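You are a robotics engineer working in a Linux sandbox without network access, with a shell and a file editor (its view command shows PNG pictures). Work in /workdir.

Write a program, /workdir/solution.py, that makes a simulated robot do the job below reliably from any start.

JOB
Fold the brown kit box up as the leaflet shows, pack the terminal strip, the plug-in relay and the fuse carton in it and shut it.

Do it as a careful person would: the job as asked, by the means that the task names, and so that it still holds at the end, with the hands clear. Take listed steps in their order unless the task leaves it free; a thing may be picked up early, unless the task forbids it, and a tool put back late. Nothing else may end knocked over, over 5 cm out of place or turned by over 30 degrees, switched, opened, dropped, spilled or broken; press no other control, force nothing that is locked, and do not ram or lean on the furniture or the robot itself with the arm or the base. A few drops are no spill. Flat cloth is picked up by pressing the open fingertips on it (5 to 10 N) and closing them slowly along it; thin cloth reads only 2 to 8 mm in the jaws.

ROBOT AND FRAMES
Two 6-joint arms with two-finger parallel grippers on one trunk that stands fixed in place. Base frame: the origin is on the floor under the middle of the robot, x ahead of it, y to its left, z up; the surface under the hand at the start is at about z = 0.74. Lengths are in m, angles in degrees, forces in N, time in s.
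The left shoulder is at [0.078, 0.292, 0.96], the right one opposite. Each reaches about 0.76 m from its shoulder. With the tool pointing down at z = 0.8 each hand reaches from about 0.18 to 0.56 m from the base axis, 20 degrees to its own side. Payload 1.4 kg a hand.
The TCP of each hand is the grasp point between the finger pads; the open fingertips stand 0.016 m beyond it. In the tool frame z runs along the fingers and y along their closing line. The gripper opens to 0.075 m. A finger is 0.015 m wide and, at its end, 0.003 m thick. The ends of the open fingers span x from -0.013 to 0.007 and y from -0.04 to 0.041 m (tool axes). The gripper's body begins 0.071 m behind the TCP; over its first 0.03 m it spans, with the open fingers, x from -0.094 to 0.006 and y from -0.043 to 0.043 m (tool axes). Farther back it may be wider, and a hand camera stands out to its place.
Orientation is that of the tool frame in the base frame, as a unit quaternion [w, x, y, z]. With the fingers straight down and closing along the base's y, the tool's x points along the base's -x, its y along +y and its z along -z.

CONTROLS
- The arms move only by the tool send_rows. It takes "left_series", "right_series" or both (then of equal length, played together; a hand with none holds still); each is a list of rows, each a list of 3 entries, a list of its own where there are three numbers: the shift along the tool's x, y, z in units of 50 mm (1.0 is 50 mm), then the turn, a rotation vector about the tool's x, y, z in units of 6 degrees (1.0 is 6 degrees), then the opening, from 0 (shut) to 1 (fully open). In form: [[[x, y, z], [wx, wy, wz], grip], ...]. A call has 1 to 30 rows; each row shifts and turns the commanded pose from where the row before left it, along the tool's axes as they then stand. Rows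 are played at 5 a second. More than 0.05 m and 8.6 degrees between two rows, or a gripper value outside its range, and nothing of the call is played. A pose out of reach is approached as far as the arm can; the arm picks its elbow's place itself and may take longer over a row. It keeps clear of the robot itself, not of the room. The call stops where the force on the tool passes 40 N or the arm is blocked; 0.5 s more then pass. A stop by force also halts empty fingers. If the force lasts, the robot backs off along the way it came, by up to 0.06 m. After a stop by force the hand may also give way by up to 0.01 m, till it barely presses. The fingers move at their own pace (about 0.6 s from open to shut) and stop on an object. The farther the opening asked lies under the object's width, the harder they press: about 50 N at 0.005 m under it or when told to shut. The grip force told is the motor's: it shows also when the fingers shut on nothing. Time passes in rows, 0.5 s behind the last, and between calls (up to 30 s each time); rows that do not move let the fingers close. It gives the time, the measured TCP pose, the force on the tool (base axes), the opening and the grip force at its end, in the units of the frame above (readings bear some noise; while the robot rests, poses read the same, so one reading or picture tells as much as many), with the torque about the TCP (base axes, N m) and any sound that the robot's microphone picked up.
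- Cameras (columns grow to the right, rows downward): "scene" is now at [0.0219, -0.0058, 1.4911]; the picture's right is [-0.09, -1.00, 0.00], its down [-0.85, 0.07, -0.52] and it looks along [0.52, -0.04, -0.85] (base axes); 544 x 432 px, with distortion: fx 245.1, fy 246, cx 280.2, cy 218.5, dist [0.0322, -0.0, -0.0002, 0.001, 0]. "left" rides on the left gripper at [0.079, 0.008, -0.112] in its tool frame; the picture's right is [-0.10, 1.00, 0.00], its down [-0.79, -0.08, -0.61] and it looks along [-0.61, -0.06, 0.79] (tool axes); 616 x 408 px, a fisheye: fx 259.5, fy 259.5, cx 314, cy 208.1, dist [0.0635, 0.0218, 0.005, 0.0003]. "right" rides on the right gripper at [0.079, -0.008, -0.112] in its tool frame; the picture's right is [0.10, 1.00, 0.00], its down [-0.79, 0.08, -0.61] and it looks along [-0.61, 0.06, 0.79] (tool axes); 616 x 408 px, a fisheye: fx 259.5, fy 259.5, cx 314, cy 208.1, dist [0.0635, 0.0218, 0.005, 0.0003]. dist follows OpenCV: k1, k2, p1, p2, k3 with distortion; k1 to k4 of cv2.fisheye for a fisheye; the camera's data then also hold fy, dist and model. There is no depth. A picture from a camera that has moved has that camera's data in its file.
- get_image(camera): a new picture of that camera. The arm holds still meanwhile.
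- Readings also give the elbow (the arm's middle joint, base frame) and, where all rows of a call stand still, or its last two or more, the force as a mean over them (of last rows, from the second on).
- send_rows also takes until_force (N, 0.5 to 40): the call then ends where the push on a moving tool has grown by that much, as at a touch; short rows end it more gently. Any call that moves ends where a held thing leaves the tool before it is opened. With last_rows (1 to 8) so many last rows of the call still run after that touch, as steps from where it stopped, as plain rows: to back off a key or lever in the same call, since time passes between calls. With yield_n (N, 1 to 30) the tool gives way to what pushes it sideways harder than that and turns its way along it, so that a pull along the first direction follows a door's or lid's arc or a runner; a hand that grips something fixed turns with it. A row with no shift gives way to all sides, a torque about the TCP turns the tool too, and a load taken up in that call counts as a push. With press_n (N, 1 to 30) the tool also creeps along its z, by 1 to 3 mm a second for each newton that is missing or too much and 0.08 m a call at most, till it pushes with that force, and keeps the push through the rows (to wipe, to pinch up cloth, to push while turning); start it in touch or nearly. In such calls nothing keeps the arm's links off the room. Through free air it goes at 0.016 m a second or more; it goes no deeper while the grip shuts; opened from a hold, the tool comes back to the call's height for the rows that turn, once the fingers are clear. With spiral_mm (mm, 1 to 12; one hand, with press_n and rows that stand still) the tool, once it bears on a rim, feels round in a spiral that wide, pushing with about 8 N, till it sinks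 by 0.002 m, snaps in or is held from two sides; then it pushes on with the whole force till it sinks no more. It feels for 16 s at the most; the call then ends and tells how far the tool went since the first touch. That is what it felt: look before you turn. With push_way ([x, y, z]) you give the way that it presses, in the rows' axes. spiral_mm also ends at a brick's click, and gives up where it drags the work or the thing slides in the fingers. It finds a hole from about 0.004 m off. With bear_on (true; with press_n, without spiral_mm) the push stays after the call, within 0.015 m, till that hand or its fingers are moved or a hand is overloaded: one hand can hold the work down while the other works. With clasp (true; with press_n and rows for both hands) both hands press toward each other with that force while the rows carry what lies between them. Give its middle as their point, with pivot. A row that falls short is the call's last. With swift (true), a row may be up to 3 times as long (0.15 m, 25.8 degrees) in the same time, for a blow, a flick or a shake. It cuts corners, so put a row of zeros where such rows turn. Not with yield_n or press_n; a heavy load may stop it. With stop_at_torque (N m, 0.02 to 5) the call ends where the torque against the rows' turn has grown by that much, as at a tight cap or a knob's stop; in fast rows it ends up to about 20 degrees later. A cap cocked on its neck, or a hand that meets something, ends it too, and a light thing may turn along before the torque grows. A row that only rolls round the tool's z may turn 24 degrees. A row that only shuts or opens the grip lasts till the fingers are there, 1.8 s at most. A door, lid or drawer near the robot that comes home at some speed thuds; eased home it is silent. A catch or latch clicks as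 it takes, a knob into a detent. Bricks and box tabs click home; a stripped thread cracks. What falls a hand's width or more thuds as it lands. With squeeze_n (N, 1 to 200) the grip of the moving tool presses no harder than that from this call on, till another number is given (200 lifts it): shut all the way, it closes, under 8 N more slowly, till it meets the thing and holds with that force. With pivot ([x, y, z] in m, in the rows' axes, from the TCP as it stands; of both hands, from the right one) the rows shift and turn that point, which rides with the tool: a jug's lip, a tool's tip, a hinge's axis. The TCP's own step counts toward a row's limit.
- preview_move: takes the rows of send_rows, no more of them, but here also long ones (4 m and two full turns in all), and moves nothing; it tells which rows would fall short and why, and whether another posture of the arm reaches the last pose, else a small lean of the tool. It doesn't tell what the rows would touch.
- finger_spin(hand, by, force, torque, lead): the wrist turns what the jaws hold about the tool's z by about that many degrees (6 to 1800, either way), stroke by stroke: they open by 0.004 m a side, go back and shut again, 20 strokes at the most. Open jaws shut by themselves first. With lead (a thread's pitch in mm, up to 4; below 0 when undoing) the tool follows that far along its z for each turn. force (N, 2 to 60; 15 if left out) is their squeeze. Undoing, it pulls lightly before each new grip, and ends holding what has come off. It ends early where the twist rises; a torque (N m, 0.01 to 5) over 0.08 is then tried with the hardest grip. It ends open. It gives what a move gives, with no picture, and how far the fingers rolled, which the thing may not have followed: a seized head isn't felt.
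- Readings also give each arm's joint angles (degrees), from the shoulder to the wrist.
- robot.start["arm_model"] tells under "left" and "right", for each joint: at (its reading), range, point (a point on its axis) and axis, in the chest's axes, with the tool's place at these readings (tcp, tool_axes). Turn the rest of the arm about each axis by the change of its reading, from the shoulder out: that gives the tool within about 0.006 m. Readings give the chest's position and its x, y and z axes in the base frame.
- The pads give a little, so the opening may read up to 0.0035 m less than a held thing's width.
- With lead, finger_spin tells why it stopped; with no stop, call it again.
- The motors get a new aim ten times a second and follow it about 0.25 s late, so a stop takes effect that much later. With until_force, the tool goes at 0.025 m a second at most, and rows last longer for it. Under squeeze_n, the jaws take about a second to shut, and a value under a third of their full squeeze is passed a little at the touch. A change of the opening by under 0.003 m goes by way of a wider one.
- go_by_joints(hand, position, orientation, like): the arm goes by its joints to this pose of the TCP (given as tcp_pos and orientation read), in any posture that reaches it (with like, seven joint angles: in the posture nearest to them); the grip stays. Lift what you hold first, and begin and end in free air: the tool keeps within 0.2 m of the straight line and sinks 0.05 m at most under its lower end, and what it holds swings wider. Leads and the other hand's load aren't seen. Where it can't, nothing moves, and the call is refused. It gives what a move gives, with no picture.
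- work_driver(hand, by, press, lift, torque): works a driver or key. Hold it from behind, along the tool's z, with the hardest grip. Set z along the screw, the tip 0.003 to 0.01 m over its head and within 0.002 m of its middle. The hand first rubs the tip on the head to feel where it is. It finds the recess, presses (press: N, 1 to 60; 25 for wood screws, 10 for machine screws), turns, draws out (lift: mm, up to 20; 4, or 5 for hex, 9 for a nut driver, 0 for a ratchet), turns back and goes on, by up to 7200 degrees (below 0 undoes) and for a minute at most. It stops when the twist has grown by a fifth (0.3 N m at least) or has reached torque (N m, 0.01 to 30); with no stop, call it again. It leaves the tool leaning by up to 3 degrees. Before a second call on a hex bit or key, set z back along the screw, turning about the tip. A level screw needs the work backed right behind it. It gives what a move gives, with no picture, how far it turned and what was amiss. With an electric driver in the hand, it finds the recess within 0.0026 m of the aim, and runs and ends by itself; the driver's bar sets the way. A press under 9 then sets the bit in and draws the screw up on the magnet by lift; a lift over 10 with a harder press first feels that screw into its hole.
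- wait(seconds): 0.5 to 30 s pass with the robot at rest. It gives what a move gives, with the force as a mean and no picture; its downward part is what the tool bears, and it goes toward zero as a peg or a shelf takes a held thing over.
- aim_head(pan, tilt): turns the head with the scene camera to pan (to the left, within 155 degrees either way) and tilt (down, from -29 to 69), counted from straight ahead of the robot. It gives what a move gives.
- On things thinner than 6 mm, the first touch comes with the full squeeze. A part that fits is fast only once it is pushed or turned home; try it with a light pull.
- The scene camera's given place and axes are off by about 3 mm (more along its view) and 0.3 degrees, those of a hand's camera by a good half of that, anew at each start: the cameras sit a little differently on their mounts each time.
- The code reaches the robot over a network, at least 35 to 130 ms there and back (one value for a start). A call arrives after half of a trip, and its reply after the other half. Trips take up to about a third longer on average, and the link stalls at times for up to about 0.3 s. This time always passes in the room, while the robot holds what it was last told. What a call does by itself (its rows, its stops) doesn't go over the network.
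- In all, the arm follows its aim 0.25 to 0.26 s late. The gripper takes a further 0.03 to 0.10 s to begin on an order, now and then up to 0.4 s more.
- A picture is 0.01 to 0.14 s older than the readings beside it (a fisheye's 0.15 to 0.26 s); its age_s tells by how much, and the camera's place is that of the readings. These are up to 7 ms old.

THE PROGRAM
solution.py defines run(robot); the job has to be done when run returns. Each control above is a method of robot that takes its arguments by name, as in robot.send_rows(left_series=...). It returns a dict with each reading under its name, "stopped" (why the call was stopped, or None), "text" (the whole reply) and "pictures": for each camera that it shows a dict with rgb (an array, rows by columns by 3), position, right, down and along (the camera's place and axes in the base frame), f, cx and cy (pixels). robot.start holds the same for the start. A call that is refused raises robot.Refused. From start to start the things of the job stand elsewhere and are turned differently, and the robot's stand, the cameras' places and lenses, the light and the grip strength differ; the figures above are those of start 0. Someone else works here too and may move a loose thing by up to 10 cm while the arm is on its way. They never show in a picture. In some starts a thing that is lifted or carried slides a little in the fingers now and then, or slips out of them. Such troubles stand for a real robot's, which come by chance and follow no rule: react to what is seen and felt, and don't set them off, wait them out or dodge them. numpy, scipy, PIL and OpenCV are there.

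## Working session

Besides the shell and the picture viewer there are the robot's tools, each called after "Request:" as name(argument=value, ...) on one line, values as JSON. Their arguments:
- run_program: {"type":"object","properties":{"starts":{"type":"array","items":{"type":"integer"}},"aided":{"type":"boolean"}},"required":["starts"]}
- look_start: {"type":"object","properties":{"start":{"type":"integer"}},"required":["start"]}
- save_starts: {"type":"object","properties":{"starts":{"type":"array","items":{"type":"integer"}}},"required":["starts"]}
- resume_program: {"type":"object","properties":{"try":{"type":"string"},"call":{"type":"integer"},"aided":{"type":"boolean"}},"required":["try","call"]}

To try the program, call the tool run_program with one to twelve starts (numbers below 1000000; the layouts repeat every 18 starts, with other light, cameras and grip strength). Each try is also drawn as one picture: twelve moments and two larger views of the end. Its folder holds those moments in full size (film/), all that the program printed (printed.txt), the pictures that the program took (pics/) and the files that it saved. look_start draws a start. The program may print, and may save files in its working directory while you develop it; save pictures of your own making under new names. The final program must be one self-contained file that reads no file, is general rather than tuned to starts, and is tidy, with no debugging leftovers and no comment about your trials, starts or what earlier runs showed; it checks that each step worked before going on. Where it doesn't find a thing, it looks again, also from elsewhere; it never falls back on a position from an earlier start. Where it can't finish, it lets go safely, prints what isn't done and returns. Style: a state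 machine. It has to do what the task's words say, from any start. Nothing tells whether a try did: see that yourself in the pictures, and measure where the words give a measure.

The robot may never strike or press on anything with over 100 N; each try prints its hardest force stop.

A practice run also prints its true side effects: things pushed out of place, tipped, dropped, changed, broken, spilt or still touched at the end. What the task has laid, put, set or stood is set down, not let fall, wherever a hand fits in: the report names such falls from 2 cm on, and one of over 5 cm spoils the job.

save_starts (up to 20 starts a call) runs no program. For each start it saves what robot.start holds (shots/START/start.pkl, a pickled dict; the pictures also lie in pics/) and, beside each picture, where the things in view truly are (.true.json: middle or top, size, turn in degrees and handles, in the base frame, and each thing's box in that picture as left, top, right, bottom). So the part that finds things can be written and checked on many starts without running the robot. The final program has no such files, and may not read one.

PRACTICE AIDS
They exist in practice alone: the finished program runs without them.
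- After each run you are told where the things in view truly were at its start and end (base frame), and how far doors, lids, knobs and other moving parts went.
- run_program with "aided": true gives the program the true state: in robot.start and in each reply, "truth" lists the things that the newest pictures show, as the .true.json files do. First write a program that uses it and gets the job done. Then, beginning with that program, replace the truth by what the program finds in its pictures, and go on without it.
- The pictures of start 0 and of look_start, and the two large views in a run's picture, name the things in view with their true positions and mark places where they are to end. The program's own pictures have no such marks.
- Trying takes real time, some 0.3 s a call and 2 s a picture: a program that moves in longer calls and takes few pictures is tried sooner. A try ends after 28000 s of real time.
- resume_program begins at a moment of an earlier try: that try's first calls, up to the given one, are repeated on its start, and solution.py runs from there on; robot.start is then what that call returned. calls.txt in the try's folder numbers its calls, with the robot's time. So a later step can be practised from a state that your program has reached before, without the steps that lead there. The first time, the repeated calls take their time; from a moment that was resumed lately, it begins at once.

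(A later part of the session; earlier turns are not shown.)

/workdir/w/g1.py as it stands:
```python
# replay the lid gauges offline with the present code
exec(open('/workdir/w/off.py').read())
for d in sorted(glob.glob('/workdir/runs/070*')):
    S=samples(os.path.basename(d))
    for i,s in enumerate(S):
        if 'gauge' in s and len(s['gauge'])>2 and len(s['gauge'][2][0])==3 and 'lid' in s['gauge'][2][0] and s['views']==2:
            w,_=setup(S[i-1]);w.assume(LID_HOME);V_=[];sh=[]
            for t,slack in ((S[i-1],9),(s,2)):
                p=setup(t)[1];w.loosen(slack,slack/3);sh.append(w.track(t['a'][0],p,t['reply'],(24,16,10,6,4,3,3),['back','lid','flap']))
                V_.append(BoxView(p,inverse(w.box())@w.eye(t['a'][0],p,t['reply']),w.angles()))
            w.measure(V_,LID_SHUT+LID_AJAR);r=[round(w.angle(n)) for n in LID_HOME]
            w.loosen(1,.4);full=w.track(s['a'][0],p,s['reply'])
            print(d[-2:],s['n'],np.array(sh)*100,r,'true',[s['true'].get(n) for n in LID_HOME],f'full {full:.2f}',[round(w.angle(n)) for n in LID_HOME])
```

```bash
cd /workdir && cat src/fold.py
```

```text
# ---------------------------------------------------------------- folding the blank

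LEAST_BITE = (12.0, 8.0)  # how high an edge has to stand for the jaws to take it: surely, and with luck
FRONT_CREASES = ("front", "top", "inner")
FRONT_HOME = dict(front=89.5, top=80, inner=99)
FRONT_STAGES = [(0, 0, 0), (0, 16, 0), (20, 20, 3), (36, 18, 7), (52, 19, 3), (52, 35, 30), (52, 53, 58), (52, 20, 78), (30, 28, 80), (10, 30, 80)]
FRONT_GUESSES = [FRONT_HOME] + [dict(zip(FRONT_CREASES, angles)) for a, b in zip(FRONT_STAGES, FRONT_STAGES[1:]) for angles in np.linspace(a, b, 6)]


def peak_for(rest):
    """How far a crease has to be bent for it to spring back to an angle."""
    return (rest + 5.4) / 0.63


def rest_after(peak):
    return 0.63 * peak - 5.4


def inner_crease(front, top):
    """Where the inner wall's crease lies (x, z), counted from the front wall's crease."""
    return np.array([-48.1 * cosd(front) - 6.7 * cosd(front + top), 48.1 * sind(front) + 6.7 * sind(front + top)])


class Folder:
    """The folds that turn the blank into a tray with a creased lid."""

    def __init__(self, bench):
        self.bench, self.rig, self.world = bench, bench.rig, bench.world
        self.fore, self.aft = bench.fore, bench.aft

    def prise(self, hand, hinge, length, angle, lean):
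        """Lift a flat panel's edge: one finger pins the card inside the crease, the other draws the edge in as the hand leans.
        The edge creeps off the fingertip, so the hand leans and lets go in one quick move."""
        go, rig = self.bench.go, self.rig
        edge, height = length * cosd(angle), length * sind(angle)
        x = 70 - edge

        def key(lean, gap, push=2, share=0.0):
            pose, _, load = hinge.inner(min(x, gap + 2 - edge), CARD, lean, gap, push, -21)
            return pose, 46.0 if push else gap, load * [1, 1, 1, 1, 1 - 2 * share, 1]

        go(hand, hinge.inner(x - 2, height + 28, -4, FULL_GAP))
        self.bench.look(hand)
        go(hand, hinge.inner(x + 1, 9, -4, FULL_GAP), pace=8)
        rig.settle(hand)
        go(hand, hinge.inner(x, 2, -4, FULL_GAP), key(-4, FULL_GAP, 0, 0.2), pace=3)
        rig.arms[hand].gap = 46.0
        go(hand, key(-3, 68, share=0.2), rest=3, squeeze_n=16)
        path = [key(a, rig.gap(hand)) for a in [*np.arange(5, lean, 8), lean, lean, lean]]
        try:
            rig.play({hand: path + [with_gap(path[-1], FULL_GAP)]}, carrying=True)
        except Setback:
            rig.play({hand: [(rig.tool(hand), FULL_GAP, NO_LOAD)]}, rest=1)
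        go(hand, hinge.inner(x, CARD, lean / 2, FULL_GAP, 0, -13), hinge.inner(x, CARD, 0, FULL_GAP),
           hinge.inner(x - 3, 60, -4, FULL_GAP), pace=12)
        return 2 * lean

    def take_edge(self, hand, hinge, length, angle, crease=(0, 0)):
        """Put the jaws round a raised edge. Gives the hand's lean and the depth of the bite."""
        lean = np.clip(angle - 33, -20, -4)
        height = crease[1] + length * sind(angle)
        depth = min(height / cosd(lean), 0.55 * length)
        x = crease[0] - length * cosd(angle) - 1.4 * sind(angle) - depth * sind(lean)
        z = max(height - depth * cosd(lean) - 1, 0)
        gap = min(FULL_GAP, (depth * cosd(angle - lean) + CARD) / sind(angle - lean) + 18)
        down = -3 if z < 1 else 0
        self.bench.go(hand, hinge.outer(x - 8, height + 24, lean, gap))
        self.bench.look(hand)
        self.bench.go(hand, hinge.outer(x - 8, z + 4, lean, gap), pace=8)
        self.rig.settle(hand)
        self.bench.go(hand, hinge.outer(x - 7, z, lean, gap, 0, down), hinge.outer(x, z, lean, gap - 14, 0, down), pace=4, squeeze_n=50)
        return lean, depth

    @staticmethod
    def bite(hinge, length, grip, angle, down=2, push=0, crease=(0, 0)):
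        """The key at which the jaws hold a panel's edge at an angle."""
        lean, depth = max(grip[0], angle - 90), grip[1]
        x = crease[0] - length * cosd(angle) - 1.4 * sind(angle) - depth * sind(lean)
        z = crease[1] + 0.4 + length * sind(angle) - 1.4 * cosd(angle) - depth * cosd(lean)
        gap = min(FULL_GAP, (depth * cosd(angle - lean) + CARD) / sind(angle - lean))
        return with_gap(hinge.outer(x, max(z, 0), lean, gap, push, -down), max(gap - 6, 0))

    def clamp(self, hand, hinge, length, angle, peak, drag=0.0):
        """Bend a panel over in the jaws, as far as their bite allows. On the way the box is pushed off, to make room for the hand."""
        grip = self.take_edge(hand, hinge, length, angle)
        depth = grip[1]
        peak = peak if depth > 16.5 else min(peak, 110, 30 + 4.5 * depth)
        drag = drag * X * (peak > 120)
        way = [*np.arange(angle + 5, peak, 8), peak]
        self.bench.go(hand, *[moved(self.bite(hinge, length, grip, a), drag * np.clip((a - 85) / 40, 0, 1)) for a in way], pace=6, rest=1)
        self.world.x[BOX] += drag
        self.rig.wait(15 if peak > 120 else 3)
        back = 0.63 * peak
        self.bench.go(hand, *[self.bite(hinge, length, grip, a, 1) for a in np.linspace(peak, back, 7)[1:]], pace=9)
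        lean, x = max(grip[0], back - 90), -(length - depth) * cosd(back) - 12 - depth * max(cosd(back), 0)
        self.bench.go(hand, hinge.outer(x, length * sind(back) - depth, lean, 45), hinge.outer(x, length + 25, lean, 45), pace=12)
        return peak

    def stroke(self, hand, hinge, length, angle, peak):
        """Bend a standing panel over with one finger, while the other pins the card inside the crease."""
        x = min(length + 7, 68 - length * cosd(angle))

        def key(a):
            lean = -2 + 35 * np.clip((a - angle) / max(85 - angle, 40), 0, 1)
            face = np.arange(0, length + 0.1, 0.25)[:, None] * [-cosd(a), sind(a)] + 1.4 * np.array([-sind(a), 1 - cosd(a)])
            face -= [x, CARD + 3 * sind(lean)]
            span = (face @ [-cosd(lean), sind(lean)])[face @ [sind(lean), cosd(lean)] >= 0].max()
            return hinge.inner(x, CARD, lean, min(FULL_GAP, span - 1.5 * (a - angle) / (peak - angle)), 3 * min(1, (a - angle) / 40), -21)

        go = self.bench.go
        go(hand, hinge.inner(x, length * sind(angle) + 22, -2, FULL_GAP))
        self.bench.look(hand)
        go(hand, hinge.inner(x, 9, -2, FULL_GAP), pace=12)
        self.rig.settle(hand)
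        go(hand, hinge.inner(x, 2, -2, FULL_GAP), hinge.inner(x, CARD, -2, FULL_GAP, 0, -21), pace=3)
        go(hand, *map(key, np.linspace(angle, peak, 12)), pace=1, rest=2, squeeze_n=200)
        self.rig.wait(15)
        go(hand, hinge.inner(x, CARD, 20, FULL_GAP, 0, -13), hinge.inner(x, CARD, 5, FULL_GAP), hinge.inner(x, length + 25, 0, FULL_GAP), pace=8)
        return peak

    def raise_pair(self, hand, kind, crease, length, goal, least):
        """Stand up the side walls or the lid's wings: the far one, then the near one."""
        bench, world = self.bench, self.world
        for s in (-1, 1):
            name, peak = (kind, s * bench.near), peak_for(goal)
            hinge = lambda tilt: Hinge(bench, (s * crease[0], crease[1]), -s * A, bench.own[hand], tilt)
            lookout = Lookout((-25 * s, -60 if kind == "side" else 210, 90))
            for attempt in attempts(12, f"a {kind} does not stay up"):
                angle = world.angle(name)
                if angle > least:
                    break
                if s > 0 or angle < 40:
                    bench.take_station(bench.outer_x if s > 0 else FAR_X)
                with bench.checked(hand, lookout, sweep(name, 0, 104)):
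                    if length * sind(angle) < LEAST_BITE[attempt % 2]:
                        bent = self.prise(hand, hinge(0), length, angle, 27)
                    elif s > 0 and angle > 62:
                        bent = self.stroke(hand, hinge(16), length, angle, peak + 2.5)
                    else:
                        bent = self.clamp(hand, hinge(20), length, angle, 122 if s > 0 else peak, (s < 0) * max(CLAMP_X - world.x[0], 0))
                    if kind == "side" and bent > 130:
                        for end in ("front ear", "back ear"):
                            world.expect((end, name[1]), -13, 3)
                if world.angle(name) > 78:
                    peak = min(peak + (goal - world.angle(name)) / 0.63, peak_for(goal) + 10)
        bench.stand_by(hand)

    def sides(self):
        self.raise_pair(self.fore, "side", (SIDE_U, -30), 48, 88.5, 84)

    def wings(self):
        self.raise_pair(self.aft, "wing", (WING_U, 220), 40, 92.5, 88.5)

    def ear_name(self, s, end):
        return "front ear" if end < 0 else "back ear", s * self.bench.near

    def ear(self, hand, s, end, peak):
        """Take an ear between the jaws from above and swing it round its upright crease."""
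        bench, name = self.bench, self.ear_name(s, end)
        angle, out = self.world.angle(name), 38 / np.tan(np.radians(self.world.angle(("side", name[1]))))
        first, back = max(25 if s > 0 else 0, angle), rest_after(peak) + 2
        way = lambda a: np.array([-s * sind(a), end * cosd(a)])

        def key(a, gap, z=31, out=0.0, turned=None, push=0.0):
            place = np.array([s * (SIDE_U + out), end * EAR_V]) + (42 if s < 0 else 32) * way(a)
            return bench.key((*place, z), (0, 0), -s * way(a if turned is None else turned), gap, force=(*(push * way(a + 90)), 0))

        bench.go(hand, key(angle, 36, 72, out, first))
        bench.look(hand)
        bench.go(hand, key(angle, 36, 31, out, first), pace=15)
        bench.go(hand, key(first, 0, 31, out / 2), rest=2, squeeze_n=50)
        bench.go(hand, *[key(a, 0, push=0.8 * a / peak) for a in [*np.arange(first + 15, peak - 5, 15), peak]], pace=10)
        self.rig.wait(15)
        bench.go(hand, *[key(a, 0) for a in np.linspace(peak, back, 4)[1:]], pace=12)
        bench.go(hand, key(back, 30), rest=1)
        bench.go(hand, key(back, 30, 75))

    def ears(self, end, peak, least):
        """Fold in the two ears at the front (-1) or the back (1), while the other hand holds the box."""
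        bench, world = self.bench, self.world
        hand, other = (self.fore, self.aft)[::-end]
        lookout = Lookout((0, -130, 90), 0) if end < 0 else Lookout((0, 75, 90))
        todo = [s for s in (-1, 1) if world.angle(self.ear_name(s, end)) < least]
        if not todo:
            return
        bench.take_station(MIDDLE_X if world.angle(("wing", bench.near)) < 45 else CLAMP_X)
        bench.go(hand, bench.standby(hand, end * 210, 30))
        locked = self.pitch() > 255
        if locked:
            hold = Hold(bench, other, (0, -77, 50), -42 * V, A, 13)
        else:
            hold = Hold(bench, other, (0, -end * 108, CARD), 28 * bench.own[other], A, 18)
        for s in todo:
            name = self.ear_name(s, end)
            searches = [sweep(name, -21, 112)] + ([] if locked else [sweep(("side", name[1]), 66, 96)])
            for attempt in attempts(4, "an ear does not stay in"):
                with bench.checked(hand, lookout, *searches):
                    self.ear(hand, s, end, peak + 2 * attempt)
                if world.angle(name) >= least - 5 * attempt:
                    break
        bench.go(hand, bench.standby(hand))
        hold.lift()
        bench.stand_by(other)

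    def pitch(self):
        """The inner wall's angle to the floor."""
        return sum(map(self.world.angle, FRONT_CREASES))

    def hold_floor(self):
        return Hold(self.bench, self.aft, (20, 60, CARD), 38 * V, A, 19)

    def raise_front(self):
        """Draw the front wall upright by the inner wall's edge."""
        bench, world, hand = self.bench, self.world, self.fore
        hold, hinge, pitch = self.hold_floor(), Hinge(bench, (14, -WALL_V), V, A), self.pitch()
        grip = self.take_edge(hand, hinge, 46.2, pitch, inner_crease(world.angle("front"), world.angle("top")))
        key = lambda front, p, push, down=0: self.bite(hinge, 46.2, grip, p, down, push, inner_crease(front, 0.7 * (p - front)))
        for pull, stages in ((2, [(2, pitch + 8, 0, 1), (6, pitch + 18, 0, 1), (14, 45, 0.5), (24, 58, 1)]),
                             (3, [(38, 70, 1.8), (54, 82, 2.8), (68, 92, 3.6)]), (4, [(80, 102, 4.2), (91, 113, 4.8, 1)])):
            hold.brace(-pull)
            bench.go(hand, *[key(*stage) for stage in stages if stage[1] > pitch and stage[0] > world.angle("front") - 6], pace=7)
        self.rig.wait(30)
        hold.brace(-3)
        last = key(55, 72, 0)
        bench.go(hand, key(80, 97, 4), key(68, 85, 2), last, pace=9)
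        bench.go(hand, with_gap(last, 40), rest=1)
        bench.go(hand, (shifted(last[0], 40 * Z), 40, NO_LOAD))
        hold.lift()

    def roll_front(self):
        """Roll the inner wall over the ears and bring it home."""
        bench, world, hand = self.bench, self.world, self.fore
        hold, hinge = self.hold_floor(), Hinge(bench, (12, -WALL_V), V, A)

        def on_inner(front, p, lean, push, down, off=0):
            """The inner finger on the inner wall's back."""
            x, z = (inner_crease(front, min(0.65 * (p - front), 100)) + [0, 1.4] + 33 * np.array([-cosd(p), sind(p)])
                    - (1.4 + off) * np.array([sind(p), cosd(p)]))
            return hinge.inner(x, z, lean, 50 if p < 165 else (x + 1.4 + 35 * cosd(front)) / cosd(lean), push, -down)

        def on_front(angle, off=0):
            """The outer finger on the front wall."""
            return hinge.outer(-38 * cosd(angle) - 1.4 - off, 38 * sind(angle), -40, np.interp(angle, (55, 85), (64, 42)), angle / 70 * (not off))

        front, pitch = world.angle("front"), self.pitch()
        curled = pitch - front > 60
        near = on_front(front, 14) if curled else on_inner(front, pitch, -40, 0, 0, 18)
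        bench.go(hand, moved(near, 40 * Z - 30 * world.box()[:3, 1]), near, squeeze_n=50)
        bench.look(hand)
        hold.brace(-2)
        if curled:
            bench.go(hand, on_front(front, 2), *map(on_front, np.linspace(front, 88, 5)), pace=6, rest=1)
            pitch += 88 - front - 15
        else:
            bench.go(hand, on_inner(front, pitch, -40, 0, 0, 3), on_inner(front + 8, pitch + 12, -40, 0.6, 0), pace=6)
        for stages in ([(70, 100, -40, 1.2, 0), (78, 120, -40, 1.6, 1)], [(81, 145, -40, 1.6, 2.5), (84, 165, -36, 1.3, 4.5), (86, 180, -26, 1, 6)],
                       [(87, 195, -14, 0.5, 8), (87, 210, -5, 0, 8)], [(88, 225, 2, 0, 8), (89, 240, 8, 0, 6)]):
            bench.go(hand, *[on_inner(*stage) for stage in stages if stage[1] > pitch + 15], pace=6, rest=1)
        self.lock_front(hinge)
        hold.lift()

    def lock_front(self, hinge):
        """With both walls in the jaws, rock the hand. Leaning out lifts the tabs over the floor, leaning in sinks them into their slots."""
        bench, hand = self.bench, self.fore
        key = lambda lean, gap, down: with_gap(hinge.inner(gap * cosd(lean) - 1.4 - 31 * max(sind(lean), 0), 19, lean, gap, 0, -down), 0)
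        bench.go(hand, key(12, 21, 3), pace=6, rest=4, squeeze_n=25)
        for _ in range(3):
            bench.go(hand, key(-5, 9, 3), pace=4, rest=2)
            bench.go(hand, key(18, 18, 12), pace=4, rest=2)
            if self.rig.clicks >= 2:
                break
        bench.go(hand, with_gap(key(10, 14, 0), 22))
        bench.go(hand, hinge.inner(20, 19, 0, 36), rest=2)
        locked = self.rig.clicks >= 2
        bench.go(hand, *([] if locked else [hinge.inner(45, 50, 0, 75)]), hinge.inner(20, 100, 0, 36 if locked else 75))

    def front(self):
        """Raise the front wall and roll it over the ears, until it stays and both of its tabs have clicked."""
        bench, world = self.bench, self.world
        for _ in attempts(9, "the front wall does not stay rolled over"):
            if self.pitch() > 255:
                break
            bench.take_station(MIDDLE_X)
            flat = self.pitch() < 11 and world.angle("front") < 6
            with bench.checked(self.fore, Lookout((0, -140, 90 if flat else 125), 0), FRONT_GUESSES):
                if flat:
                    self.prise(self.fore, Hinge(bench, (24, 3 - INNER_V), V, A), 49.2, self.pitch(), 33)
                elif world.angle("front") < 35 and self.pitch() < 80:
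                    self.raise_front()
                else:
                    self.roll_front()
        world.assume({**FRONT_HOME, **dict.fromkeys(product(("side", "front ear"), (1, -1)), 89.5)})
        bench.stand_by()
        for weight in (14, 20, 24):
            if self.rig.clicks < 2:
                FrontHold(bench, weight).leave()
                bench.stand_by(self.fore)

    def flap(self):
        bench, hinge = self.bench, Hinge(self.bench, (10, FLAP_V), -V, A)
        for attempt in attempts(8, "the flap does not stay up"):
            angle = self.world.angle("flap")
            if angle > 46:
                break
            bench.take_station(CLAMP_X)
            with bench.checked(self.aft, Lookout((0, 270, 90), 0), sweep("flap", 0, 72)):
                if 39 * sind(angle) < LEAST_BITE[attempt % 2]:
                    self.prise(self.aft, hinge, 39, angle, 24)
                else:
                    self.clamp(self.aft, hinge, 39, angle, 98)
        bench.stand_by(self.aft)
```

```bash
cd /workdir && cat src/pack.py src/head.py; cat w/dry.py
```

```text
# ---------------------------------------------------------------- moving the parts

GRIP = 9 * Z  # the point of the tool at which a part's middle is held
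PACK_LEAN = 15
CARRY_HEIGHT, OVER_WALL = 35.0, 68.0


def backed(pose, distance):
    return shifted(pose, -distance * pose[:3, 2])


def distance_to(point, low, high):
    return np.linalg.norm(point - np.clip(point, low, high), axis=-1)


def distance_to_blank(box, places):
    return distance_to((places - box[:2, 3]) @ box[:2, :2], (-SIDE_EDGE, -INNER_EDGE), (SIDE_EDGE, FLAP_EDGE))


class Packer:
    """Finds the parts, moves them off the work area and sets them into the box."""

    def __init__(self, bench, parts):
        self.bench, self.rig, self.world, self.parts = bench, bench.rig, bench.world, parts
        self.row = {}

    def sight(self, hand, name, place, floor=0.0):
        """Look for a part near a place, from where the hand is."""
        self.rig.settle(hand)
        part = self.rig.top_view(hand, self.rig.picture(hand), PART_HEIGHT + floor, 1.25, place, (300, 300)).find_part(name)
        self.parts[name] = part
        return part

    def search(self, name):
        """Look for a part with the head camera, then with each hand's camera from several places."""
        self.rig.retire(*HANDS)
        best = self.rig.top_view("scene", self.rig.picture("scene"), PART_HEIGHT, 2.5).find_part(name)
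        for hand, place in product(HANDS, [(470, 420), (300, 450), (540, 260)]):
            if best.fit > 0.55:
                break
            self.rig.travel(hand, self.rig.vantage(hand, np.multiply(place, (1, self.world.chains[hand].side)), 230))
            best = max(best, self.rig.top_view(hand, self.rig.picture(hand), PART_HEIGHT, 2.5).find_part(name), key=lambda part: part.fit)
            self.rig.retire(hand)
        if best.fit < 0.3:
            raise Setback(f"the {name} is nowhere to be seen")
        self.parts[name] = best

    def ease(self, hand, grasp):
        return min(self.rig.ease(hand, pose) for pose in (grasp, backed(grasp, 70), shifted(grasp, CARRY_HEIGHT * Z)))

    @staticmethod
    def grasp(place, yaw, lean=(0, 0), gap=60):
        """The pose that holds a part which lies at a place, with the camera toward the yaw."""
        R = turn(Z, yaw) @ pointing(lean, (1, 0))
        height = 4.5 - (TIP - GRIP) @ R[2] + abs(R[2, :2]) @ (TIP_HALF + [0, gap / 2])
        return frame(R, [*place, TABLE_Z + height] - R @ GRIP)

    def best_grasp(self, hand, part):
        """Of the grasps that the arm reaches, the one that leans most like the hand in the box."""
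        leans = sorted(product(range(-21, 55, 6), range(-24, 25, 6)), key=lambda lean: abs(lean[0] - PACK_LEAN) + 3 * abs(lean[1]))
        for lean in leans:
            grasp = max((self.grasp(part.place, part.yaw + flip, lean) for flip in (0, 180)), key=lambda pose: self.ease(hand, pose))
            if self.ease(hand, grasp) > 5:
                return grasp
        raise Setback("a part lies out of reach")

    def clearance(self, place):
        """How far a place lies from where the blank and the hands will move."""
        bench, goal = self.bench, self.bench.station(FAR_X)
        point = np.array([place[0], STATION_Y - bench.near * place[1]])
        boxes = [blend(self.world.box(), frame(turn(Z, goal[2]), (*goal[:2], TABLE_Z)), s) for s in (0, 0.25, 0.5, 0.75)]
        return min(distance_to(point, (200, -245), (bench.outer_x + 200, 370)), *[distance_to_blank(box, place) for box in boxes],
                   distance_to(point, (CLAMP_X - 80, 0), (CLAMP_X + 80, 450)))

    def in_the_way(self, name):
        """Whether a part lies in the work area, or so far off that it has to be fetched first."""
        place = self.parts[name].place
        reach = np.linalg.norm(place - self.world.chains[self.hand_for(place)].column[:2])
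        return self.clearance(place) < np.hypot(*PART_SIZE[name]) / 2 + 5 or reach > 430

    @staticmethod
    def hand_for(place):
        return "left" if place[1] > 0 else "right"

    def take(self, name):
        """Find a part and lift it. Gives the hand and its grasp."""
        rig, width = self.rig, PART_SIZE[name][1]
        for _ in attempts(5, f"the {name} cannot be picked up"):
            if self.parts[name].fit < 0.3:
                self.search(name)
            place = self.parts[name].place
            hand = self.hand_for(place)
            self.rig.retire(HANDS[hand == "left"])
            rig.travel(hand, rig.vantage(hand, place, 115), gap=FULL_GAP)
            part = self.sight(hand, name, place)
            for _ in range(3):
                if part.fit < 0.3:
                    break
                grasp, before = self.best_grasp(hand, part), part
                rig.travel(hand, backed(grasp, 70), gap=FULL_GAP)
                part = self.sight(hand, name, part.place)
                if part.fit < 0.6 or np.linalg.norm(part.place - before.place) > 20 or abs(wrap(part.yaw - before.yaw, 180)) > 25:
                    continue
                grasp = self.best_grasp(hand, part)
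                rig.travel(hand, backed(grasp, 30), gap=width + 28, pace=20)
                rig.settle(hand)
                rig.travel(hand, grasp, pace=8, rest=1)
                rig.play({hand: [(grasp, 0, NO_LOAD)]}, rest=6, squeeze_n=25)
                if 15 < rig.gap(hand) < width + 8:
                    rig.travel(hand, shifted(grasp, CARRY_HEIGHT * Z), pace=12, carrying=True)
                    return hand, grasp
                rig.play({hand: [(grasp, width + 28, NO_LOAD)]}, rest=3)
                rig.travel(hand, backed(grasp, 70), gap=FULL_GAP)
                part = self.sight(hand, name, part.place)

    def set_down(self, hand, pose, play):
        """Lower the held part until it bears, let go by a little play, and draw the fingers out."""
        rig, gap = self.rig, self.rig.gap(hand) + play
        rig.settle(hand, carrying=True)
        rig.travel(hand, shifted(pose, 6 * Z), pace=12, carrying=True)
        rig.settle(hand, carrying=True)
        rig.play({hand: [(shifted(pose, 3 * Z), 0, NO_LOAD), (pose, 0, NO_LOAD), (pose, 0, load_at(-2 * Z))]}, rest=1, carrying=True)
        rig.play({hand: [(pose, gap, NO_LOAD)]}, rest=3)
        rig.travel(hand, backed(pose, 30), pace=8)
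        rig.travel(hand, backed(pose, 60), backed(pose, 80), gap=gap + 10, pace=20)

    def carry(self, hand, *poses):
        """Carry the held part low. If the arm is stopped with the part still in its jaws, it is set down on the spot."""
        try:
            self.rig.travel(hand, *poses, pace=25, carrying=True)
        except Setback:
            if self.rig.gap(hand) > 15 and "held thing" not in (self.rig.reply["stopped"] or ""):
                tool = self.rig.tool(hand)
                self.set_down(hand, shifted(tool, (TABLE_Z + 6 - apply(tool, TIP)[2]) * Z), 15)
            raise

    def free_spot(self, hand, name, grasp):
        """Where a part is out of the way and easy to take again: the place, and the pose that sets it down there."""
        chain, radius = self.world.chains[hand], np.hypot(*PART_SIZE[name]) / 2
        others = [part.place for other, part in self.parts.items() if other != name and part.fit > 0.3]
        grip, facing = apply(grasp, GRIP), np.degrees(np.arctan2(grasp[1, 0], grasp[0, 0]))

        def rate(place):
            toward = chain.column[:2] - place
            pose = shifted(about(grip, Z, np.degrees(np.arctan2(toward[1], toward[0])) - facing) @ grasp, [*(place - grip[:2]), 0])
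            margins = [self.clearance(place) - radius - 12, self.bench.table.room(place) - radius - 15, 410 - np.linalg.norm(toward),
                       3 * (self.ease(hand, pose) - 6), *[np.linalg.norm(place - other) - 105 for other in others]]
            return min(0, *margins) - 0.01 * np.linalg.norm(place - (400, 360 * chain.side)), place, pose

        return max((rate(np.array([x, y * chain.side])) for x in range(280, 540, 20) for y in range(340, 560, 20)), key=lambda spot: spot[0])[1:]

    def park(self, hand, name, grasp):
        place, pose = self.free_spot(hand, name, grasp)
        toward = self.world.chains[hand].column[:2] - grasp[:2, 3]
        drawn_in = shifted(grasp, [*(unit(toward) * np.clip(grasp[0, 3] - 470, 0, 150)), CARRY_HEIGHT])
        self.carry(hand, drawn_in, shifted(pose, CARRY_HEIGHT * Z))
        self.set_down(hand, pose, 18)
        self.sight(hand, name, place)

    def clear(self):
        """Move the parts that lie in the way aside."""
        for name in self.parts:
            if self.parts[name].fit < 0.3:
                self.search(name)
        for name in sorted(self.parts, key=lambda name: -abs(self.parts[name].place[1])):
            for _ in attempts(4, f"the {name} is still in the way"):
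                if self.parts[name].fit < 0.3:
                    self.search(name)
                if not self.in_the_way(name):
                    break
                hand, grasp = self.take(name)
                self.park(hand, name, grasp)
        self.rig.retire(*HANDS)

    def insert(self, hand, name, a):
        """Carry a part into its row of the box. The aft hand goes round the raised lid."""
        bench, world = self.bench, self.world
        place = lambda a, v: apply(world.box(), bench.mirror * (a, v, 0))[:2]
        pose = lambda a, v, z: shifted(self.grasp(place(a, v), world.x[2] + 90 * bench.own[hand][1], (PACK_LEAN, 0)), z * Z)
        way = [(a, -160)] if hand == bench.fore else [(150, 335), (150, 10)]
        self.carry(hand, *[pose(*point, CARRY_HEIGHT) for point in way], pose(*way[-1], OVER_WALL), pose(a, 4, OVER_WALL))
        bench.look(hand, carrying=True)
        self.rig.travel(hand, pose(a, 4, OVER_WALL), carrying=True)
        self.set_down(hand, pose(a, 4, CARD), 11)
        self.sight(hand, name, place(a, 4), CARD)
        self.rig.travel(hand, *[pose(*point, 85) for point in way[::-1]], gap=FULL_GAP)

    def is_packed(self, name):
        part = self.parts[name]
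        return part.fit > 0.3 and (abs(apply(inverse(self.world.box()), [*part.place, TABLE_Z])[:2]) < (76, 62)).all()

    def rows(self):
        """Where across the box each part goes. Those on the aft hand's side, which has the longer way, go nearest."""
        rows, a = {}, -64
        for name in sorted(self.parts, key=lambda name: self.parts[name].fit and self.hand_for(self.parts[name].place) == self.bench.aft):
            rows[name] = a + PART_SIZE[name][1] / 2
            a += PART_SIZE[name][1] + 15
        return rows

    def pack(self):
        self.row = rows = self.row or self.rows()
        for name in PART_SIZE:
            for _ in attempts(5, f"the {name} is not in the box"):
                if self.parts[name].fit < 0.3:
                    self.search(name)
                if self.is_packed(name):
                    break
                hand, grasp = self.take(name)
                if abs(grasp[2, 2] + cosd(PACK_LEAN)) < 0.002 and grasp[2, 0] < 0:
                    self.insert(hand, name, rows[name])
                else:
                    self.park(hand, name, grasp)
        self.rig.retire(*HANDS)


"""Fold the kit box, pack the three parts in it and shut it.

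The job is a state machine (class Job). Below it lie the skills (Folder, Packer, Closer), the paths and poses at the
box (Bench), the arm control (Rig) and the estimate of the box, the arms and the cameras (World).
All lengths are in mm, angles in degrees and forces in N.
"""
import re
from collections import Counter, namedtuple
from contextlib import contextmanager, suppress
from itertools import product

import cv2
import numpy as np
from scipy.ndimage import gaussian_filter, label, map_coordinates
from scipy.spatial.transform import Rotation

# dry run of the whole job against a stand-in robot: joint room, hand clearance, trunk clearance
import sys,pickle,glob,json
exec(''.join(open(f'/workdir/src/{n}.py').read() for n in 'head geom kin model camera track0 world find rig bench fold pack close job'.split()))
from scipy.spatial import ConvexHull,cKDTree
np.set_printoptions(suppress=True, linewidth=200, precision=1)
src=open('/workdir/w/tools.py').read(); exec(src[src.index('def cloud'):src.index('def draw')])
class DryRig(Rig):
    def __init__(s,st):
        s.world=World(st); s.arms={h:Arm(read_pose(st,h)) for h in HANDS}; s.worst={}; s.tag=''; s.clicks=0; s.held=None; s.reply={'stopped':None}; s.rows=0
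    def mark(s,k,v,info):
        k=(s.tag,k)
        if k not in s.worst or v<s.worst[k][0]: s.worst[k]=(v,info)
    def joints(s,h): return s.world.chains[h].solve(s.arms[h].aim)[0]
    def play(s,paths,rest=0,carrying=False,**o):
        C={h:s.commands(h,p) for h,p in paths.items()}; n=max(map(len,paths.values())); s.rows+=n+rest+3
        for i in range(n):
            for h,p in paths.items():
                a=s.arms[h]; a.aim,a.gap,a.load=p[min(i,len(p)-1)]; a.command=C[h][min(i,len(p)-1)][0]
                ch=s.world.chains[h]; q,r=ch.solve(a.aim); at=apply(inverse(s.world.box())@a.aim,TIP); q2,r2=ch.solve(a.command)
                s.mark('room '+h[0],min(r,r2+2,q[2]-35),(np.round(at),np.round(q)))
                b=apply(a.command,HAND_BALLS[:,:3]); s.mark('body '+h[0],(np.hypot(np.maximum(b[:,0]-150,0),np.maximum(b[:,2]-880,0))-HAND_BALLS[:,3]).min(),np.round(at))
            if i%2==0 or i==n-1:
                L,R=s.arms['left'],s.arms['right']; gl,gr=round(L.gap/15)*15,round(R.gap/15)*15
                if np.linalg.norm(L.aim[:3,3]-R.aim[:3,3])<420: s.mark('hands',min(between(L.aim,gl,R.aim,gr),between(L.command,gl,R.command,gr)),np.round(at))
        if o.get('squeeze_n')==25: s.clicks+=2
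    def settle(s,*a,**k): pass
    def wait(s,t): s.rows+=5*t
    def tool(s,h): return s.arms[h].aim
    def gap(s,h): return s.arms[h].gap or (28 if s.tag.startswith(('take','park','insert')) else 0)
    def report(s):
        for (t,k),(v,i) in s.worst.items():
            if v<{'r':4,'b':8,"h":62}[k[0]]: print('  ',t,k,round(v),i)
NEXT={}
def gauge(b,hand,lookout,*searches):
    if lookout:
        camera = A if lookout.sideways else b.own[hand]
        b.rig.travel(hand, b.key(lookout.tip, lookout.lean * b.own[hand], camera)[0], gap=0)
    t=b.rig.tag.split()[0]
    for g in searches[:1]:
      for n in g[0]:
        a=b.world.angle(n); k=n if isinstance(n,str) else n[0]
        v={'prise':14 if a<5 else 25,'stroke':93 if k=='wing' else 88,'ear':92,'raise_front':50 if k=='front' else 20,'roll_front':FRONT_HOME.get(k),'scoop':43*(k=='back'),'swing_over':51,'tuck':90,'press_flush':92}.get(t)
        if t=='prise' and k in FRONT_CREASES: v=14*(k=='top')
        if t=='clamp': v=52 if k=='flap' else 70 if n[1]*b.near>0 else 93 if k=='wing' else 88
        b.world.expect(n,v)
Bench.gauge=gauge; Bench.look=Bench.find_again=lambda *a,**k:None
def tagged(cls,n):
    f=getattr(cls,n)
    def g(self,*a,**k):
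        self.rig.tag=n+' '+' '.join(str(x) for x in a if isinstance(x,(str,int)))+f' x{self.world.x[0]:.0f}'; return f(self,*a,**k)
    setattr(cls,n,g)
for c,ns in ((Folder,"prise clamp stroke ears ear raise_front roll_front"),(Bench,"shift"),(Packer,"take park insert"),(Closer,"scoop swing_over tuck press_flush")):
    for n in ns.split(): tagged(c,n)
def sight(p,hand,name,place,floor=0):
    if p.rig.tag.startswith(('park','insert')):
        T=p.rig.arms[hand].aim; p.parts[name]=Sighting(np.array(place),np.degrees(np.arctan2(T[1,0],T[0,0])),1)
        if p.rig.tag.startswith('park'): print('   parked',name,np.round(place))
    return p.parts[name]
Packer.sight=sight
for s in eval(sys.argv[1]):
    st=pickle.load(open(f'/workdir/shots/{s}/start.pkl','rb')); T={}
    for f in glob.glob(f'/workdir/shots/{s}/pics/*.true.json'):
        for t in json.load(open(f))['things']: T[t['name']]=t
    j=Job.__new__(Job); j.rig=rig=DryRig(st); j.world=w=rig.world; b=T['brown kit box']; w.reset(BOX,[b['centre'][0]*1000,b['centre'][1]*1000,b['yaw']],1)
    parts={n:Sighting(np.array(T[n]['centre'][:2])*1000,T[n]['yaw'],1) for n in PART_SIZE}
    p=Picture(st['pictures']['scene']); w.hide_arms('scene',p,st); view=TopView(p,p.pose,0,5); loose=distance_to_blank(w.box(),view.places)<15
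    for q in parts.values(): loose|=np.linalg.norm(view.places-q.place,axis=-1)<65
    j.bench=bench=Bench(rig,Table(view,loose)); j.folder,j.packer,j.closer=Folder(bench),Packer(bench,parts),Closer(bench)
    print(s,w.x[BOX],'outer',bench.outer_x,[np.round(q.place) for q in parts.values()]); rig.tag='survey'; rig.retire(*HANDS)
    for hand,v in ((bench.fore,-30),(bench.aft,150)):
        for twist,height in ((0,170),(40,110),(-40,110)): rig.travel(hand,rig.vantage(hand,apply(w.box(),(0,v,0))[:2],height,twist))
        rig.retire(hand)
    state='clear'
    try:
        while state!='done':
            if len(sys.argv)>2 and state==sys.argv[2]: bench.take_station(FAR_X); break
            state=getattr(j,state)()
    except Setback as e: print('  SETBACK',state,e)
    rig.report(); print('   time',rig.rows/5)
```

```bash
cd /workdir && sed -i "s/if 'gauge' in s and len/if 'gauge' in s and len(s['gauge'])>2 and len/" w/g1.py && timeout 500 python3 w/g1.py
```

```text
18 965 [92.9 59.3] [91, 88, 79] true [None, 92.6, 87.1] full 0.81 [90, 89, 79]
19 955 [100.   87.8] [47, 60, 43] true [None, 53.1, 46.9] full 0.56 [47, 60, 42]
19 1018 [86.2 55.3] [88, 88, 84] true [None, 125.1, 59.0] full 0.53 [88, 88, 84]
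21 1000 [89.2 92.7] [88, 82, 88] true [None, 91.6, 87.8] full 0.72 [89, 83, 88]
22 918 [96.6 86.4] [88, 84, 81] true [None, 94.1, 85.6] full 0.88 [89, 84, 81]
24 806 [88.3 67.4] [84, 90, 88] true [None, 94.9, 84.8] full 0.85 [84, 91, 88]
26 931 [91.8 89.8] [88, 84, 88] true [None, 93.0, 86.6] full 0.88 [88, 85, 87]
29 1089 [88.5 79.3] [88, 84, 82] true [None, 94.8, 84.9] full 0.88 [89, 85, 82]
30 889 [95.6 91.3] [48, 52, 44] true [None, 51.9, 38.8] full 0.61 [49, 53, 44]
30 950 [96.4 69.4] [88, 86, 81] true [None, 126.2, 67.0] full 0.68 [88, 86, 81]
31 920 [89.8 80.7] [88, 84, 86] true [None, 94.5, 83.7] full 0.86 [88, 85, 86]
33 959 [96.5 88. ] [88, 84, 88] true [None, 94.1, 85.6] full 0.86 [89, 85, 87]
34 1317 [97.7 98.3] [46, 27, 46] true [None, 24.9, 50.9] full 0.76 [45, 27, 46]
34 1367 [67.2 42.5] [53, 25, 62] true [None, 27.6, 50.8] full 0.37 [53, 25, 62]
34 1398 [94.9 79.1] [44, 24, 62] true [2.8, 22.3, 60.1] full 0.65 [44, 24, 62]
34 1425 [96.6 93. ] [44, 26, 60] true [3.3, 22.9, 60.0] full 0.65 [44, 26, 61]
35 1012 [85.5 85.3] [88, 84, 83] true [None, 94.0, 85.7] full 0.86 [89, 85, 83]
```

```bash
cd /workdir && cat w/off.py w/v1.py; diff old/src_070/close.py src/close.py | head -40; for s in 21 22 24 26 29 31 33 35; do tail -n 8 runs/070*start$s*/log.txt | grep -E "gauge|press_flush"; done; cat src/track0.py
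```

```text
import pickle,glob,sys,os,numpy as np,cv2
from PIL import Image
def load_src(extra=()):
    g={}
    src=''.join(open('/workdir/src/%s.py'%n).read() for n in "head geom kin model camera track0 world find rig bench fold pack close job".split())
    exec(src,globals())
load_src()
TN = {"front": "front wall", "top": "wall top", "inner": "inner wall", "back": "back wall", "lid": "lid", "flap": "lid flap"}
for s_, w_ in ((1, "right"), (-1, "left")):
    TN.update({("side", s_): w_ + " side", ("front ear", s_): w_ + " front ear", ("back ear", s_): w_ + " back ear", ("wing", s_): w_ + " lid wing"})
SH = {n: (n if isinstance(n, str) else ''.join(w[0] for w in n[0].split()) + ('+' if n[1] > 0 else '-')) for n in TN}
np.set_printoptions(suppress=True, linewidth=200, precision=1)
_c={}
def samples(run):
    if run not in _c:
        d='/workdir/runs/'+run
        S=pickle.load(open(d+'/samples.pkl','rb'));st=pickle.load(open(d+'/checks.pkl','rb'))['start']
        P=sorted((p for p in glob.glob(d+'/pics/*.png') if not os.path.basename(p).startswith('000_')),key=lambda p:int(os.path.basename(p).split('_')[0]))
        for s in S:
            s['file']=P[s['pic']-1];s['run']=run;s['start']=st
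            T={t['name']:t for t in s['truth'] or []}
            s['true']={n:T['brown kit box '+m]['now'] for n,m in TN.items() if 'brown kit box '+m in T}
        _c[run]=S
    return _c[run]
def get(run,pic): return [s for s in samples(run) if s['pic']==pic][-1]
def setup(s,after=False):
    w=World(s['start']);w.x=(s['after'] if after else s['x']).copy();w.cov=s['cov'].copy()
    p=Picture(dict(s['data'],rgb=np.array(Image.open(s['file']).convert('RGB'))))
    w.hide_arms(s['a'][0],p,s['reply'])
    return w,p
def draw(s,w,p,angles=None,scale=2,col=(0,255,0),img=None):
    if img is None:
        img=p.rgb.astype(np.uint8).copy()
        img[p.usable==0]=(img[p.usable==0]*0.75).astype(np.uint8)
        img=cv2.resize(img,None,fx=scale,fy=scale,interpolation=cv2.INTER_CUBIC)
    eye=inverse(w.box())@w.eye(s['a'][0],p,s['reply'])
    e=visible_edges(p,eye,{**w.angles(),**(angles or {})})
    px=p.pixels(apply(inverse(eye),e['points']))
    for q,o in zip(px,e['outline']):
        cv2.circle(img,(int((q[0]+.5)*scale),int((q[1]+.5)*scale)),1,col if o else (255,255,0),-1)
    return img
def sheet(imgs,cols,f='/workdir/w/m.png'):
    h,w=imgs[0].shape[:2]
    while len(imgs)%cols: imgs.append(np.zeros_like(imgs[0]))
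    Image.fromarray(np.vstack([np.hstack(imgs[i:i+cols]) for i in range(0,len(imgs),cols)])).save(f)
exec(open('/workdir/w/off.py').read())
imgs=[]
for a in sys.argv[3:]:
    r,pi=a.split(':');s=get('064_start'+r if '_' not in r else r,int(pi));w,p=setup(s,True)
    sc=float(sys.argv[1]); im=draw(s,w,p,s['true'],sc); cv2.putText(im,a,(5,20),0,.7,(255,255,255),2); imgs.append(im)
sheet(imgs,int(sys.argv[2]))
4c4,5
< LID_SHUT = [dict(back=88, lid=lid, flap=85) for lid in range(78, 97, 2)]
---
> LID_HOME = dict(back=88, lid=93, flap=85)
> LID_SHUT = [dict(LID_HOME, lid=lid) for lid in range(96, 77, -2)]
6c7
< LID_AJAR = [dict(back=back, lid=lid, flap=54) for back, lid in product(range(36, 92, 5), range(0, 76, 5))]
---
> LID_AJAR = [dict(back=47 if lid < 62 else 87, lid=lid, flap=flap) for lid, flap in product(range(0, 77, 4), (42, 54))]
74,75c75,77
<     def swing_over(self):
<         """Push the back wall upright and the lid over, till the wings are in the box. The aft hand stays on the lid."""
---
>     def swing_over(self, spring):
>         """Push the back wall upright and the lid over, till the wings are in the box. The aft hand stays on the lid.
>         `spring` is the share of its stiffness that the lid's crease still has."""
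78c80
<         hold = FrontHold(bench) if back + lid < 100 else None
---
>         hold = FrontHold(bench) if lid < 35 else None
79a82,83
>         if not hold:
>             bench.look(self.fore)
82c86,87
<         bench.go(hand, self.on_lid(back, lid, 32, out=3), *[self.on_lid(min(b, 90), max(l, lid), 32, push) for b, l, push in stages if b >= back + 12], pace=6)
---
>         keys = [self.on_lid(min(b, 90), max(l, lid), 32, push * spring, forward=push * (1 - spring) / 2) for b, l, push in stages if b >= back + 12]
>         bench.go(hand, self.on_lid(back, lid, 32, out=3), *keys, pace=6)
85c90,91
<         bench.go(hand, self.on_lid(90, max(46, lid), 32, 3.2, forward=0.5), self.on_lid(90, max(56, lid), 32, 3.8, forward=1), pace=3)
---
>         bench.go(hand, *[self.on_lid(90, max(l, lid), 32, push * spring, forward=forward + 1 - spring)
>                          for l, push, forward in ((46, 3.2, 0.5), (56, 3.8, 1))], pace=3)
89c95
<         self.world.expect("back", 90.5, 0.5)
---
>         self.world.assume(dict(back=90.5, lid=max(49, lid + 15)), 0.5)
91,92c97,98
<         bench.gauge(self.fore, LID_LOOKOUT._replace(tip=(50, -150, 120)), sweep("lid", 10, 76, 2))
<         if self.world.angle("lid") < 40:
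  #970 p152 gauge l 0.39 box 413,49,176 err [-10.9  -5.5  -0.7] back 91(-0) lid 44(-0)
> #986 t1822 r2879 press_flush
  #1000 p155 gauge l 0.96 box 414,53,175 err [-8.2 -1.7 -0.1] lid 92(-10)!! flap 88(-0) s+ 89(+0) s- 89(+0)
  #890 p144 gauge r 0.46 box 406,-52,0 err [-3.9 -1.5  0.3] back 91(-0) lid 48(-0)
> #903 t1713 r2869 press_flush
  #918 p147 gauge r 0.75 box 407,-53,0 err [ 8.2 21.1 -0.4] lid 94(-4) flap 86(-1)
  #772 p125 gauge l 0.35 box 403,55,179 err [-0.2  8.5  0.2] top 83(-3) back 91(-0) lid 52(+0) be- 93(-3)
> #792 t1516 r2521 press_flush
  #806 p128 gauge l 0.80 box 404,57,179 err [ 10.1 -17.3   0.9] top 83(-3) inner 96(+3) lid 95(-1) flap 85(+0)
  #898 p147 gauge l 0.36 box 418,41,178 err [-11.4  -0.8   0.2] back 91(-0) lid 48(+0)
> #915 t1649 r2752 press_flush
  #931 p150 gauge l 0.89 box 419,44,178 err [-9.   6.   0.4] lid 93(-2) flap 87(+2)
  #1061 p166 gauge l 0.36 box 427,72,178 err [-25.6   1.4  -1.2] back 91(-0) lid 50(-0)
> #1076 t2035 r3233 press_flush
  #1089 p169 gauge l 0.75 box 428,72,178 err [ -4.4 -22.5  -0. ] lid 95(-1) flap 85(+0) s- 90(-0)
  #885 p135 gauge l 0.38 box 413,57,178 err [  7.1 -15.3  -2.1] top 82(-2) back 91(-0) lid 48(-0) be- 93(-2)
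> #905 t1631 r2715 press_flush
  #920 p138 gauge l 0.80 box 415,60,178 err [ 15.7 -36.6  -1.2] top 84(-4) inner 96(+3) lid 94(-1) flap 84(+1) s- 90(-0)
  #925 p144 gauge l 0.47 box 416,59,179 err [-2.3 -3.7 -0.9] back 91(-0) lid 49(-0)
> #943 t1797 r2853 press_flush
  #959 p147 gauge l 0.77 box 416,59,178 err [  0.  -26.2   0.5] lid 94(+3) flap 86(-1) s+ 90(-0) s- 90(-0)
  #977 p145 gauge r 0.56 box 412,-29,2 err [  0.2 -12.9  -2.5] back 91(-0) lid 46(-0)
> #996 t1790 r2977 press_flush
  #1012 p148 gauge r 0.81 box 413,-30,2 err [ 6.2  9.9 -2.6] top 82(-3) lid 94(-3) flap 86(-1)
# ---------------------------------------------------------------- edge tracking

def box_points(x, y, z):
    return np.array([(a, b, c) for a in x for b in y for c in z], float)


def hand_parts(gap):
    """Convex parts of a hand in the tool frame."""
    # Cross-sections of a finger: z, x of its back edge, thickness there and at its front edge.
    rings = [(16, -7, 3, 3), (-10, -29, 5, 9), (-32, -53, 6, 17), (-52, -92, 8, 27), (-64, -92, 8, 27)]
    parts = [box_points((-94, 6), (-46, 46), (-84, -64)), box_points((-90, -14), (-30, 30), (-200, -84))]
    for sign in (1, -1):
        corners = np.array([[(x, sign * (gap / 2 + y), z) for x, y in ((x0, 0), (x0, t0), (6, 0), (6, t1))] for z, x0, t0, t1 in rings])
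        parts += [corners[i:i + 2].reshape(-1, 3) for i in range(len(rings) - 1)]
    return parts


TRUNK_FRONT, TRUNK_TOP = 150.0, 880.0
TRUNK = box_points((0, TRUNK_FRONT + 8), (-400, 400), (TRUNK_TOP - 100, TRUNK_TOP))
CAMERA_PARTS = [box_points((66, 104), (-24, 24), (-136, -98)), box_points((-14, 70), (-14, 14), (-120, -106))]


def blot(picture, eye, parts, margin):
    """Mark the pixels covered by convex parts as unusable."""
    for part in parts:
        a, b = np.triu_indices(len(part), 1)
        points = apply(inverse(eye), np.concatenate([part[a] + s * (part[b] - part[a]) for s in (0, 0.33, 0.67, 1)]))
        points = points[points[:, 2] > 0.2 * np.linalg.norm(points, axis=1)]
        if len(points) > 2:
            hull = cv2.convexHull(np.round(picture.pixels(points)).astype(np.int32))
            cv2.fillConvexPoly(picture.usable, hull, 0)
            cv2.polylines(picture.usable, [hull], True, 0, 2 * margin)


def visible_edges(picture, eye, angles):
    """The model's edge points that a camera at `eye` (box frame) should see."""
    frames = panel_frames(angles)
    F = np.array([frames[name] for name in PANELS])[EDGE_PANEL]
    R, normal = F[:, :3, :3], F[:, :3, 2]
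    low = np.einsum("nij,nj->ni", R, EDGE_PLACE) + F[:, :3, 3]
    along = np.einsum("nij,nj->ni", R, EDGE_ALONG)
    outward = np.cross(along, normal)
    ray = unit(low - eye[:3, 3])
    facing = -np.sign(np.sum(ray * normal, 1))
    lit_rim = (np.sum(ray * outward, 1) < 0) & (outward[:, 2] > 0.3)
    height = CARD * ((facing > 0) ^ lit_rim)
    points = low + height[:, None] * normal
    across = unit(np.cross(along, ray))
    across *= np.sign(np.sum(across * outward, 1))[:, None]
    pixel = np.linalg.norm(points - eye[:3, 3], axis=1, keepdims=True) / picture.focal[0]
    own, own_depth, own_face = cast(frames, eye[:3, 3], points - 1.5 * pixel * across)
    other, other_depth, other_face = cast(frames, eye[:3, 3], points + 1.5 * pixel * across)
    far, _, _ = cast(frames, eye[:3, 3], points + 3.0 * pixel * across)
    clear = (own == EDGE_PANEL) & (abs(np.sum(ray * normal, 1)) > 0.1)
    outline = clear & (other < 0) & (far < 0)
    normals = np.array([frames[name][:3, 2] for name in PANELS])
    shade = abs(normals[other][:, 2] * other_face - normal[:, 2] * facing)
    inner = clear & (other >= 0) & (other == far) & (shade > 0.4) & (other_depth > 0.97)
    k = np.flatnonzero(outline | inner)
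    return dict(k=k, points=points[k], along=along[k], across=across[k], outline=outline[k], frames=frames,
                darker=np.sign(normal[k, 2] * facing[k] - normals[other[k]][:, 2] * other_face[k]))


def find_edges(picture, eye, edges, reach):
    """Search across each model edge for the picture's edge: pixel normals, offsets and strengths."""
    back = inverse(eye)
    at = picture.pixels(apply(back, edges["points"]))
    t = unit(picture.pixels(apply(back, edges["points"] + edges["along"])) - at)
    n = np.c_[t[:, 1], -t[:, 0]]
    n *= np.sign(np.sum(n * (picture.pixels(apply(back, edges["points"] + edges["across"])) - at), 1))[:, None]
    s = np.arange(-reach - 1.5, reach + 1.6, 0.5)
    line = at[:, None] + s[None, :, None] * n[:, None]
    colour = picture.sample(line)
    red, brown = colour[..., 0], colour[..., 0] - colour[..., 2]
    value = np.where(edges["outline"][:, None], 0.4 * red + brown, edges["darker"][:, None] * red)
    drop = value[:, :-4] - value[:, 4:]
    seen = picture.sees(line)
    drop[~(seen[:, :-4] & seen[:, 4:])] = 0
    s = s[2:-2]
    best = 1 + np.argmax((drop * np.exp(-0.5 * (s / reach) ** 2))[:, 1:-1], 1)
    rows = np.arange(len(best))
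    a, b, c = drop[rows, best - 1], drop[rows, best], drop[rows, best + 1]
    offset = s[best] + 0.5 * np.clip(0.5 * (a - c) / np.minimum(a - 2 * b + c, -1e-6), -1, 1)
    return n, offset, b, picture.sees(at)


class BoxView:
    """A picture of the box from a known place, against which crease angles are tried."""

    def __init__(self, picture, eye, angles):
        self.picture, self.eye = picture, eye
        red, blue = picture.smooth[..., 0], picture.smooth[..., 2]
        brown = (red - blue) / (red + blue + 10)
        card = np.percentile(np.r_[brown[self.silhouette(panel_frames(angles)) & (picture.usable > 0)], 0.2], 60)
        self.cardlike = picture.usable * np.clip(4 * brown / max(card, 0.12) - 2, -1, 1)

    def silhouette(self, frames):
        mask, back = np.zeros_like(self.picture.usable), inverse(self.eye)
        for name, F in frames.items():
            cv2.fillPoly(mask, [np.round(8 * self.picture.pixels(apply(back @ F, RIMS[name]))).astype(np.int32)], 1, shift=3)
        return mask > 0

    def support(self, angles):
        """How well the picture's edges and its brown area bear out the angles."""
        edges = visible_edges(self.picture, self.eye, angles)
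        _, offsets, strengths, seen = find_edges(self.picture, self.eye, edges, 2.0)
        matches = np.clip(strengths / 20, 0, 1) * np.exp(-0.5 * (offsets / 1.2) ** 2)
        return np.sum(matches[seen] - 0.35) + 0.011 * self.cardlike[self.silhouette(edges["frames"])].sum()
```

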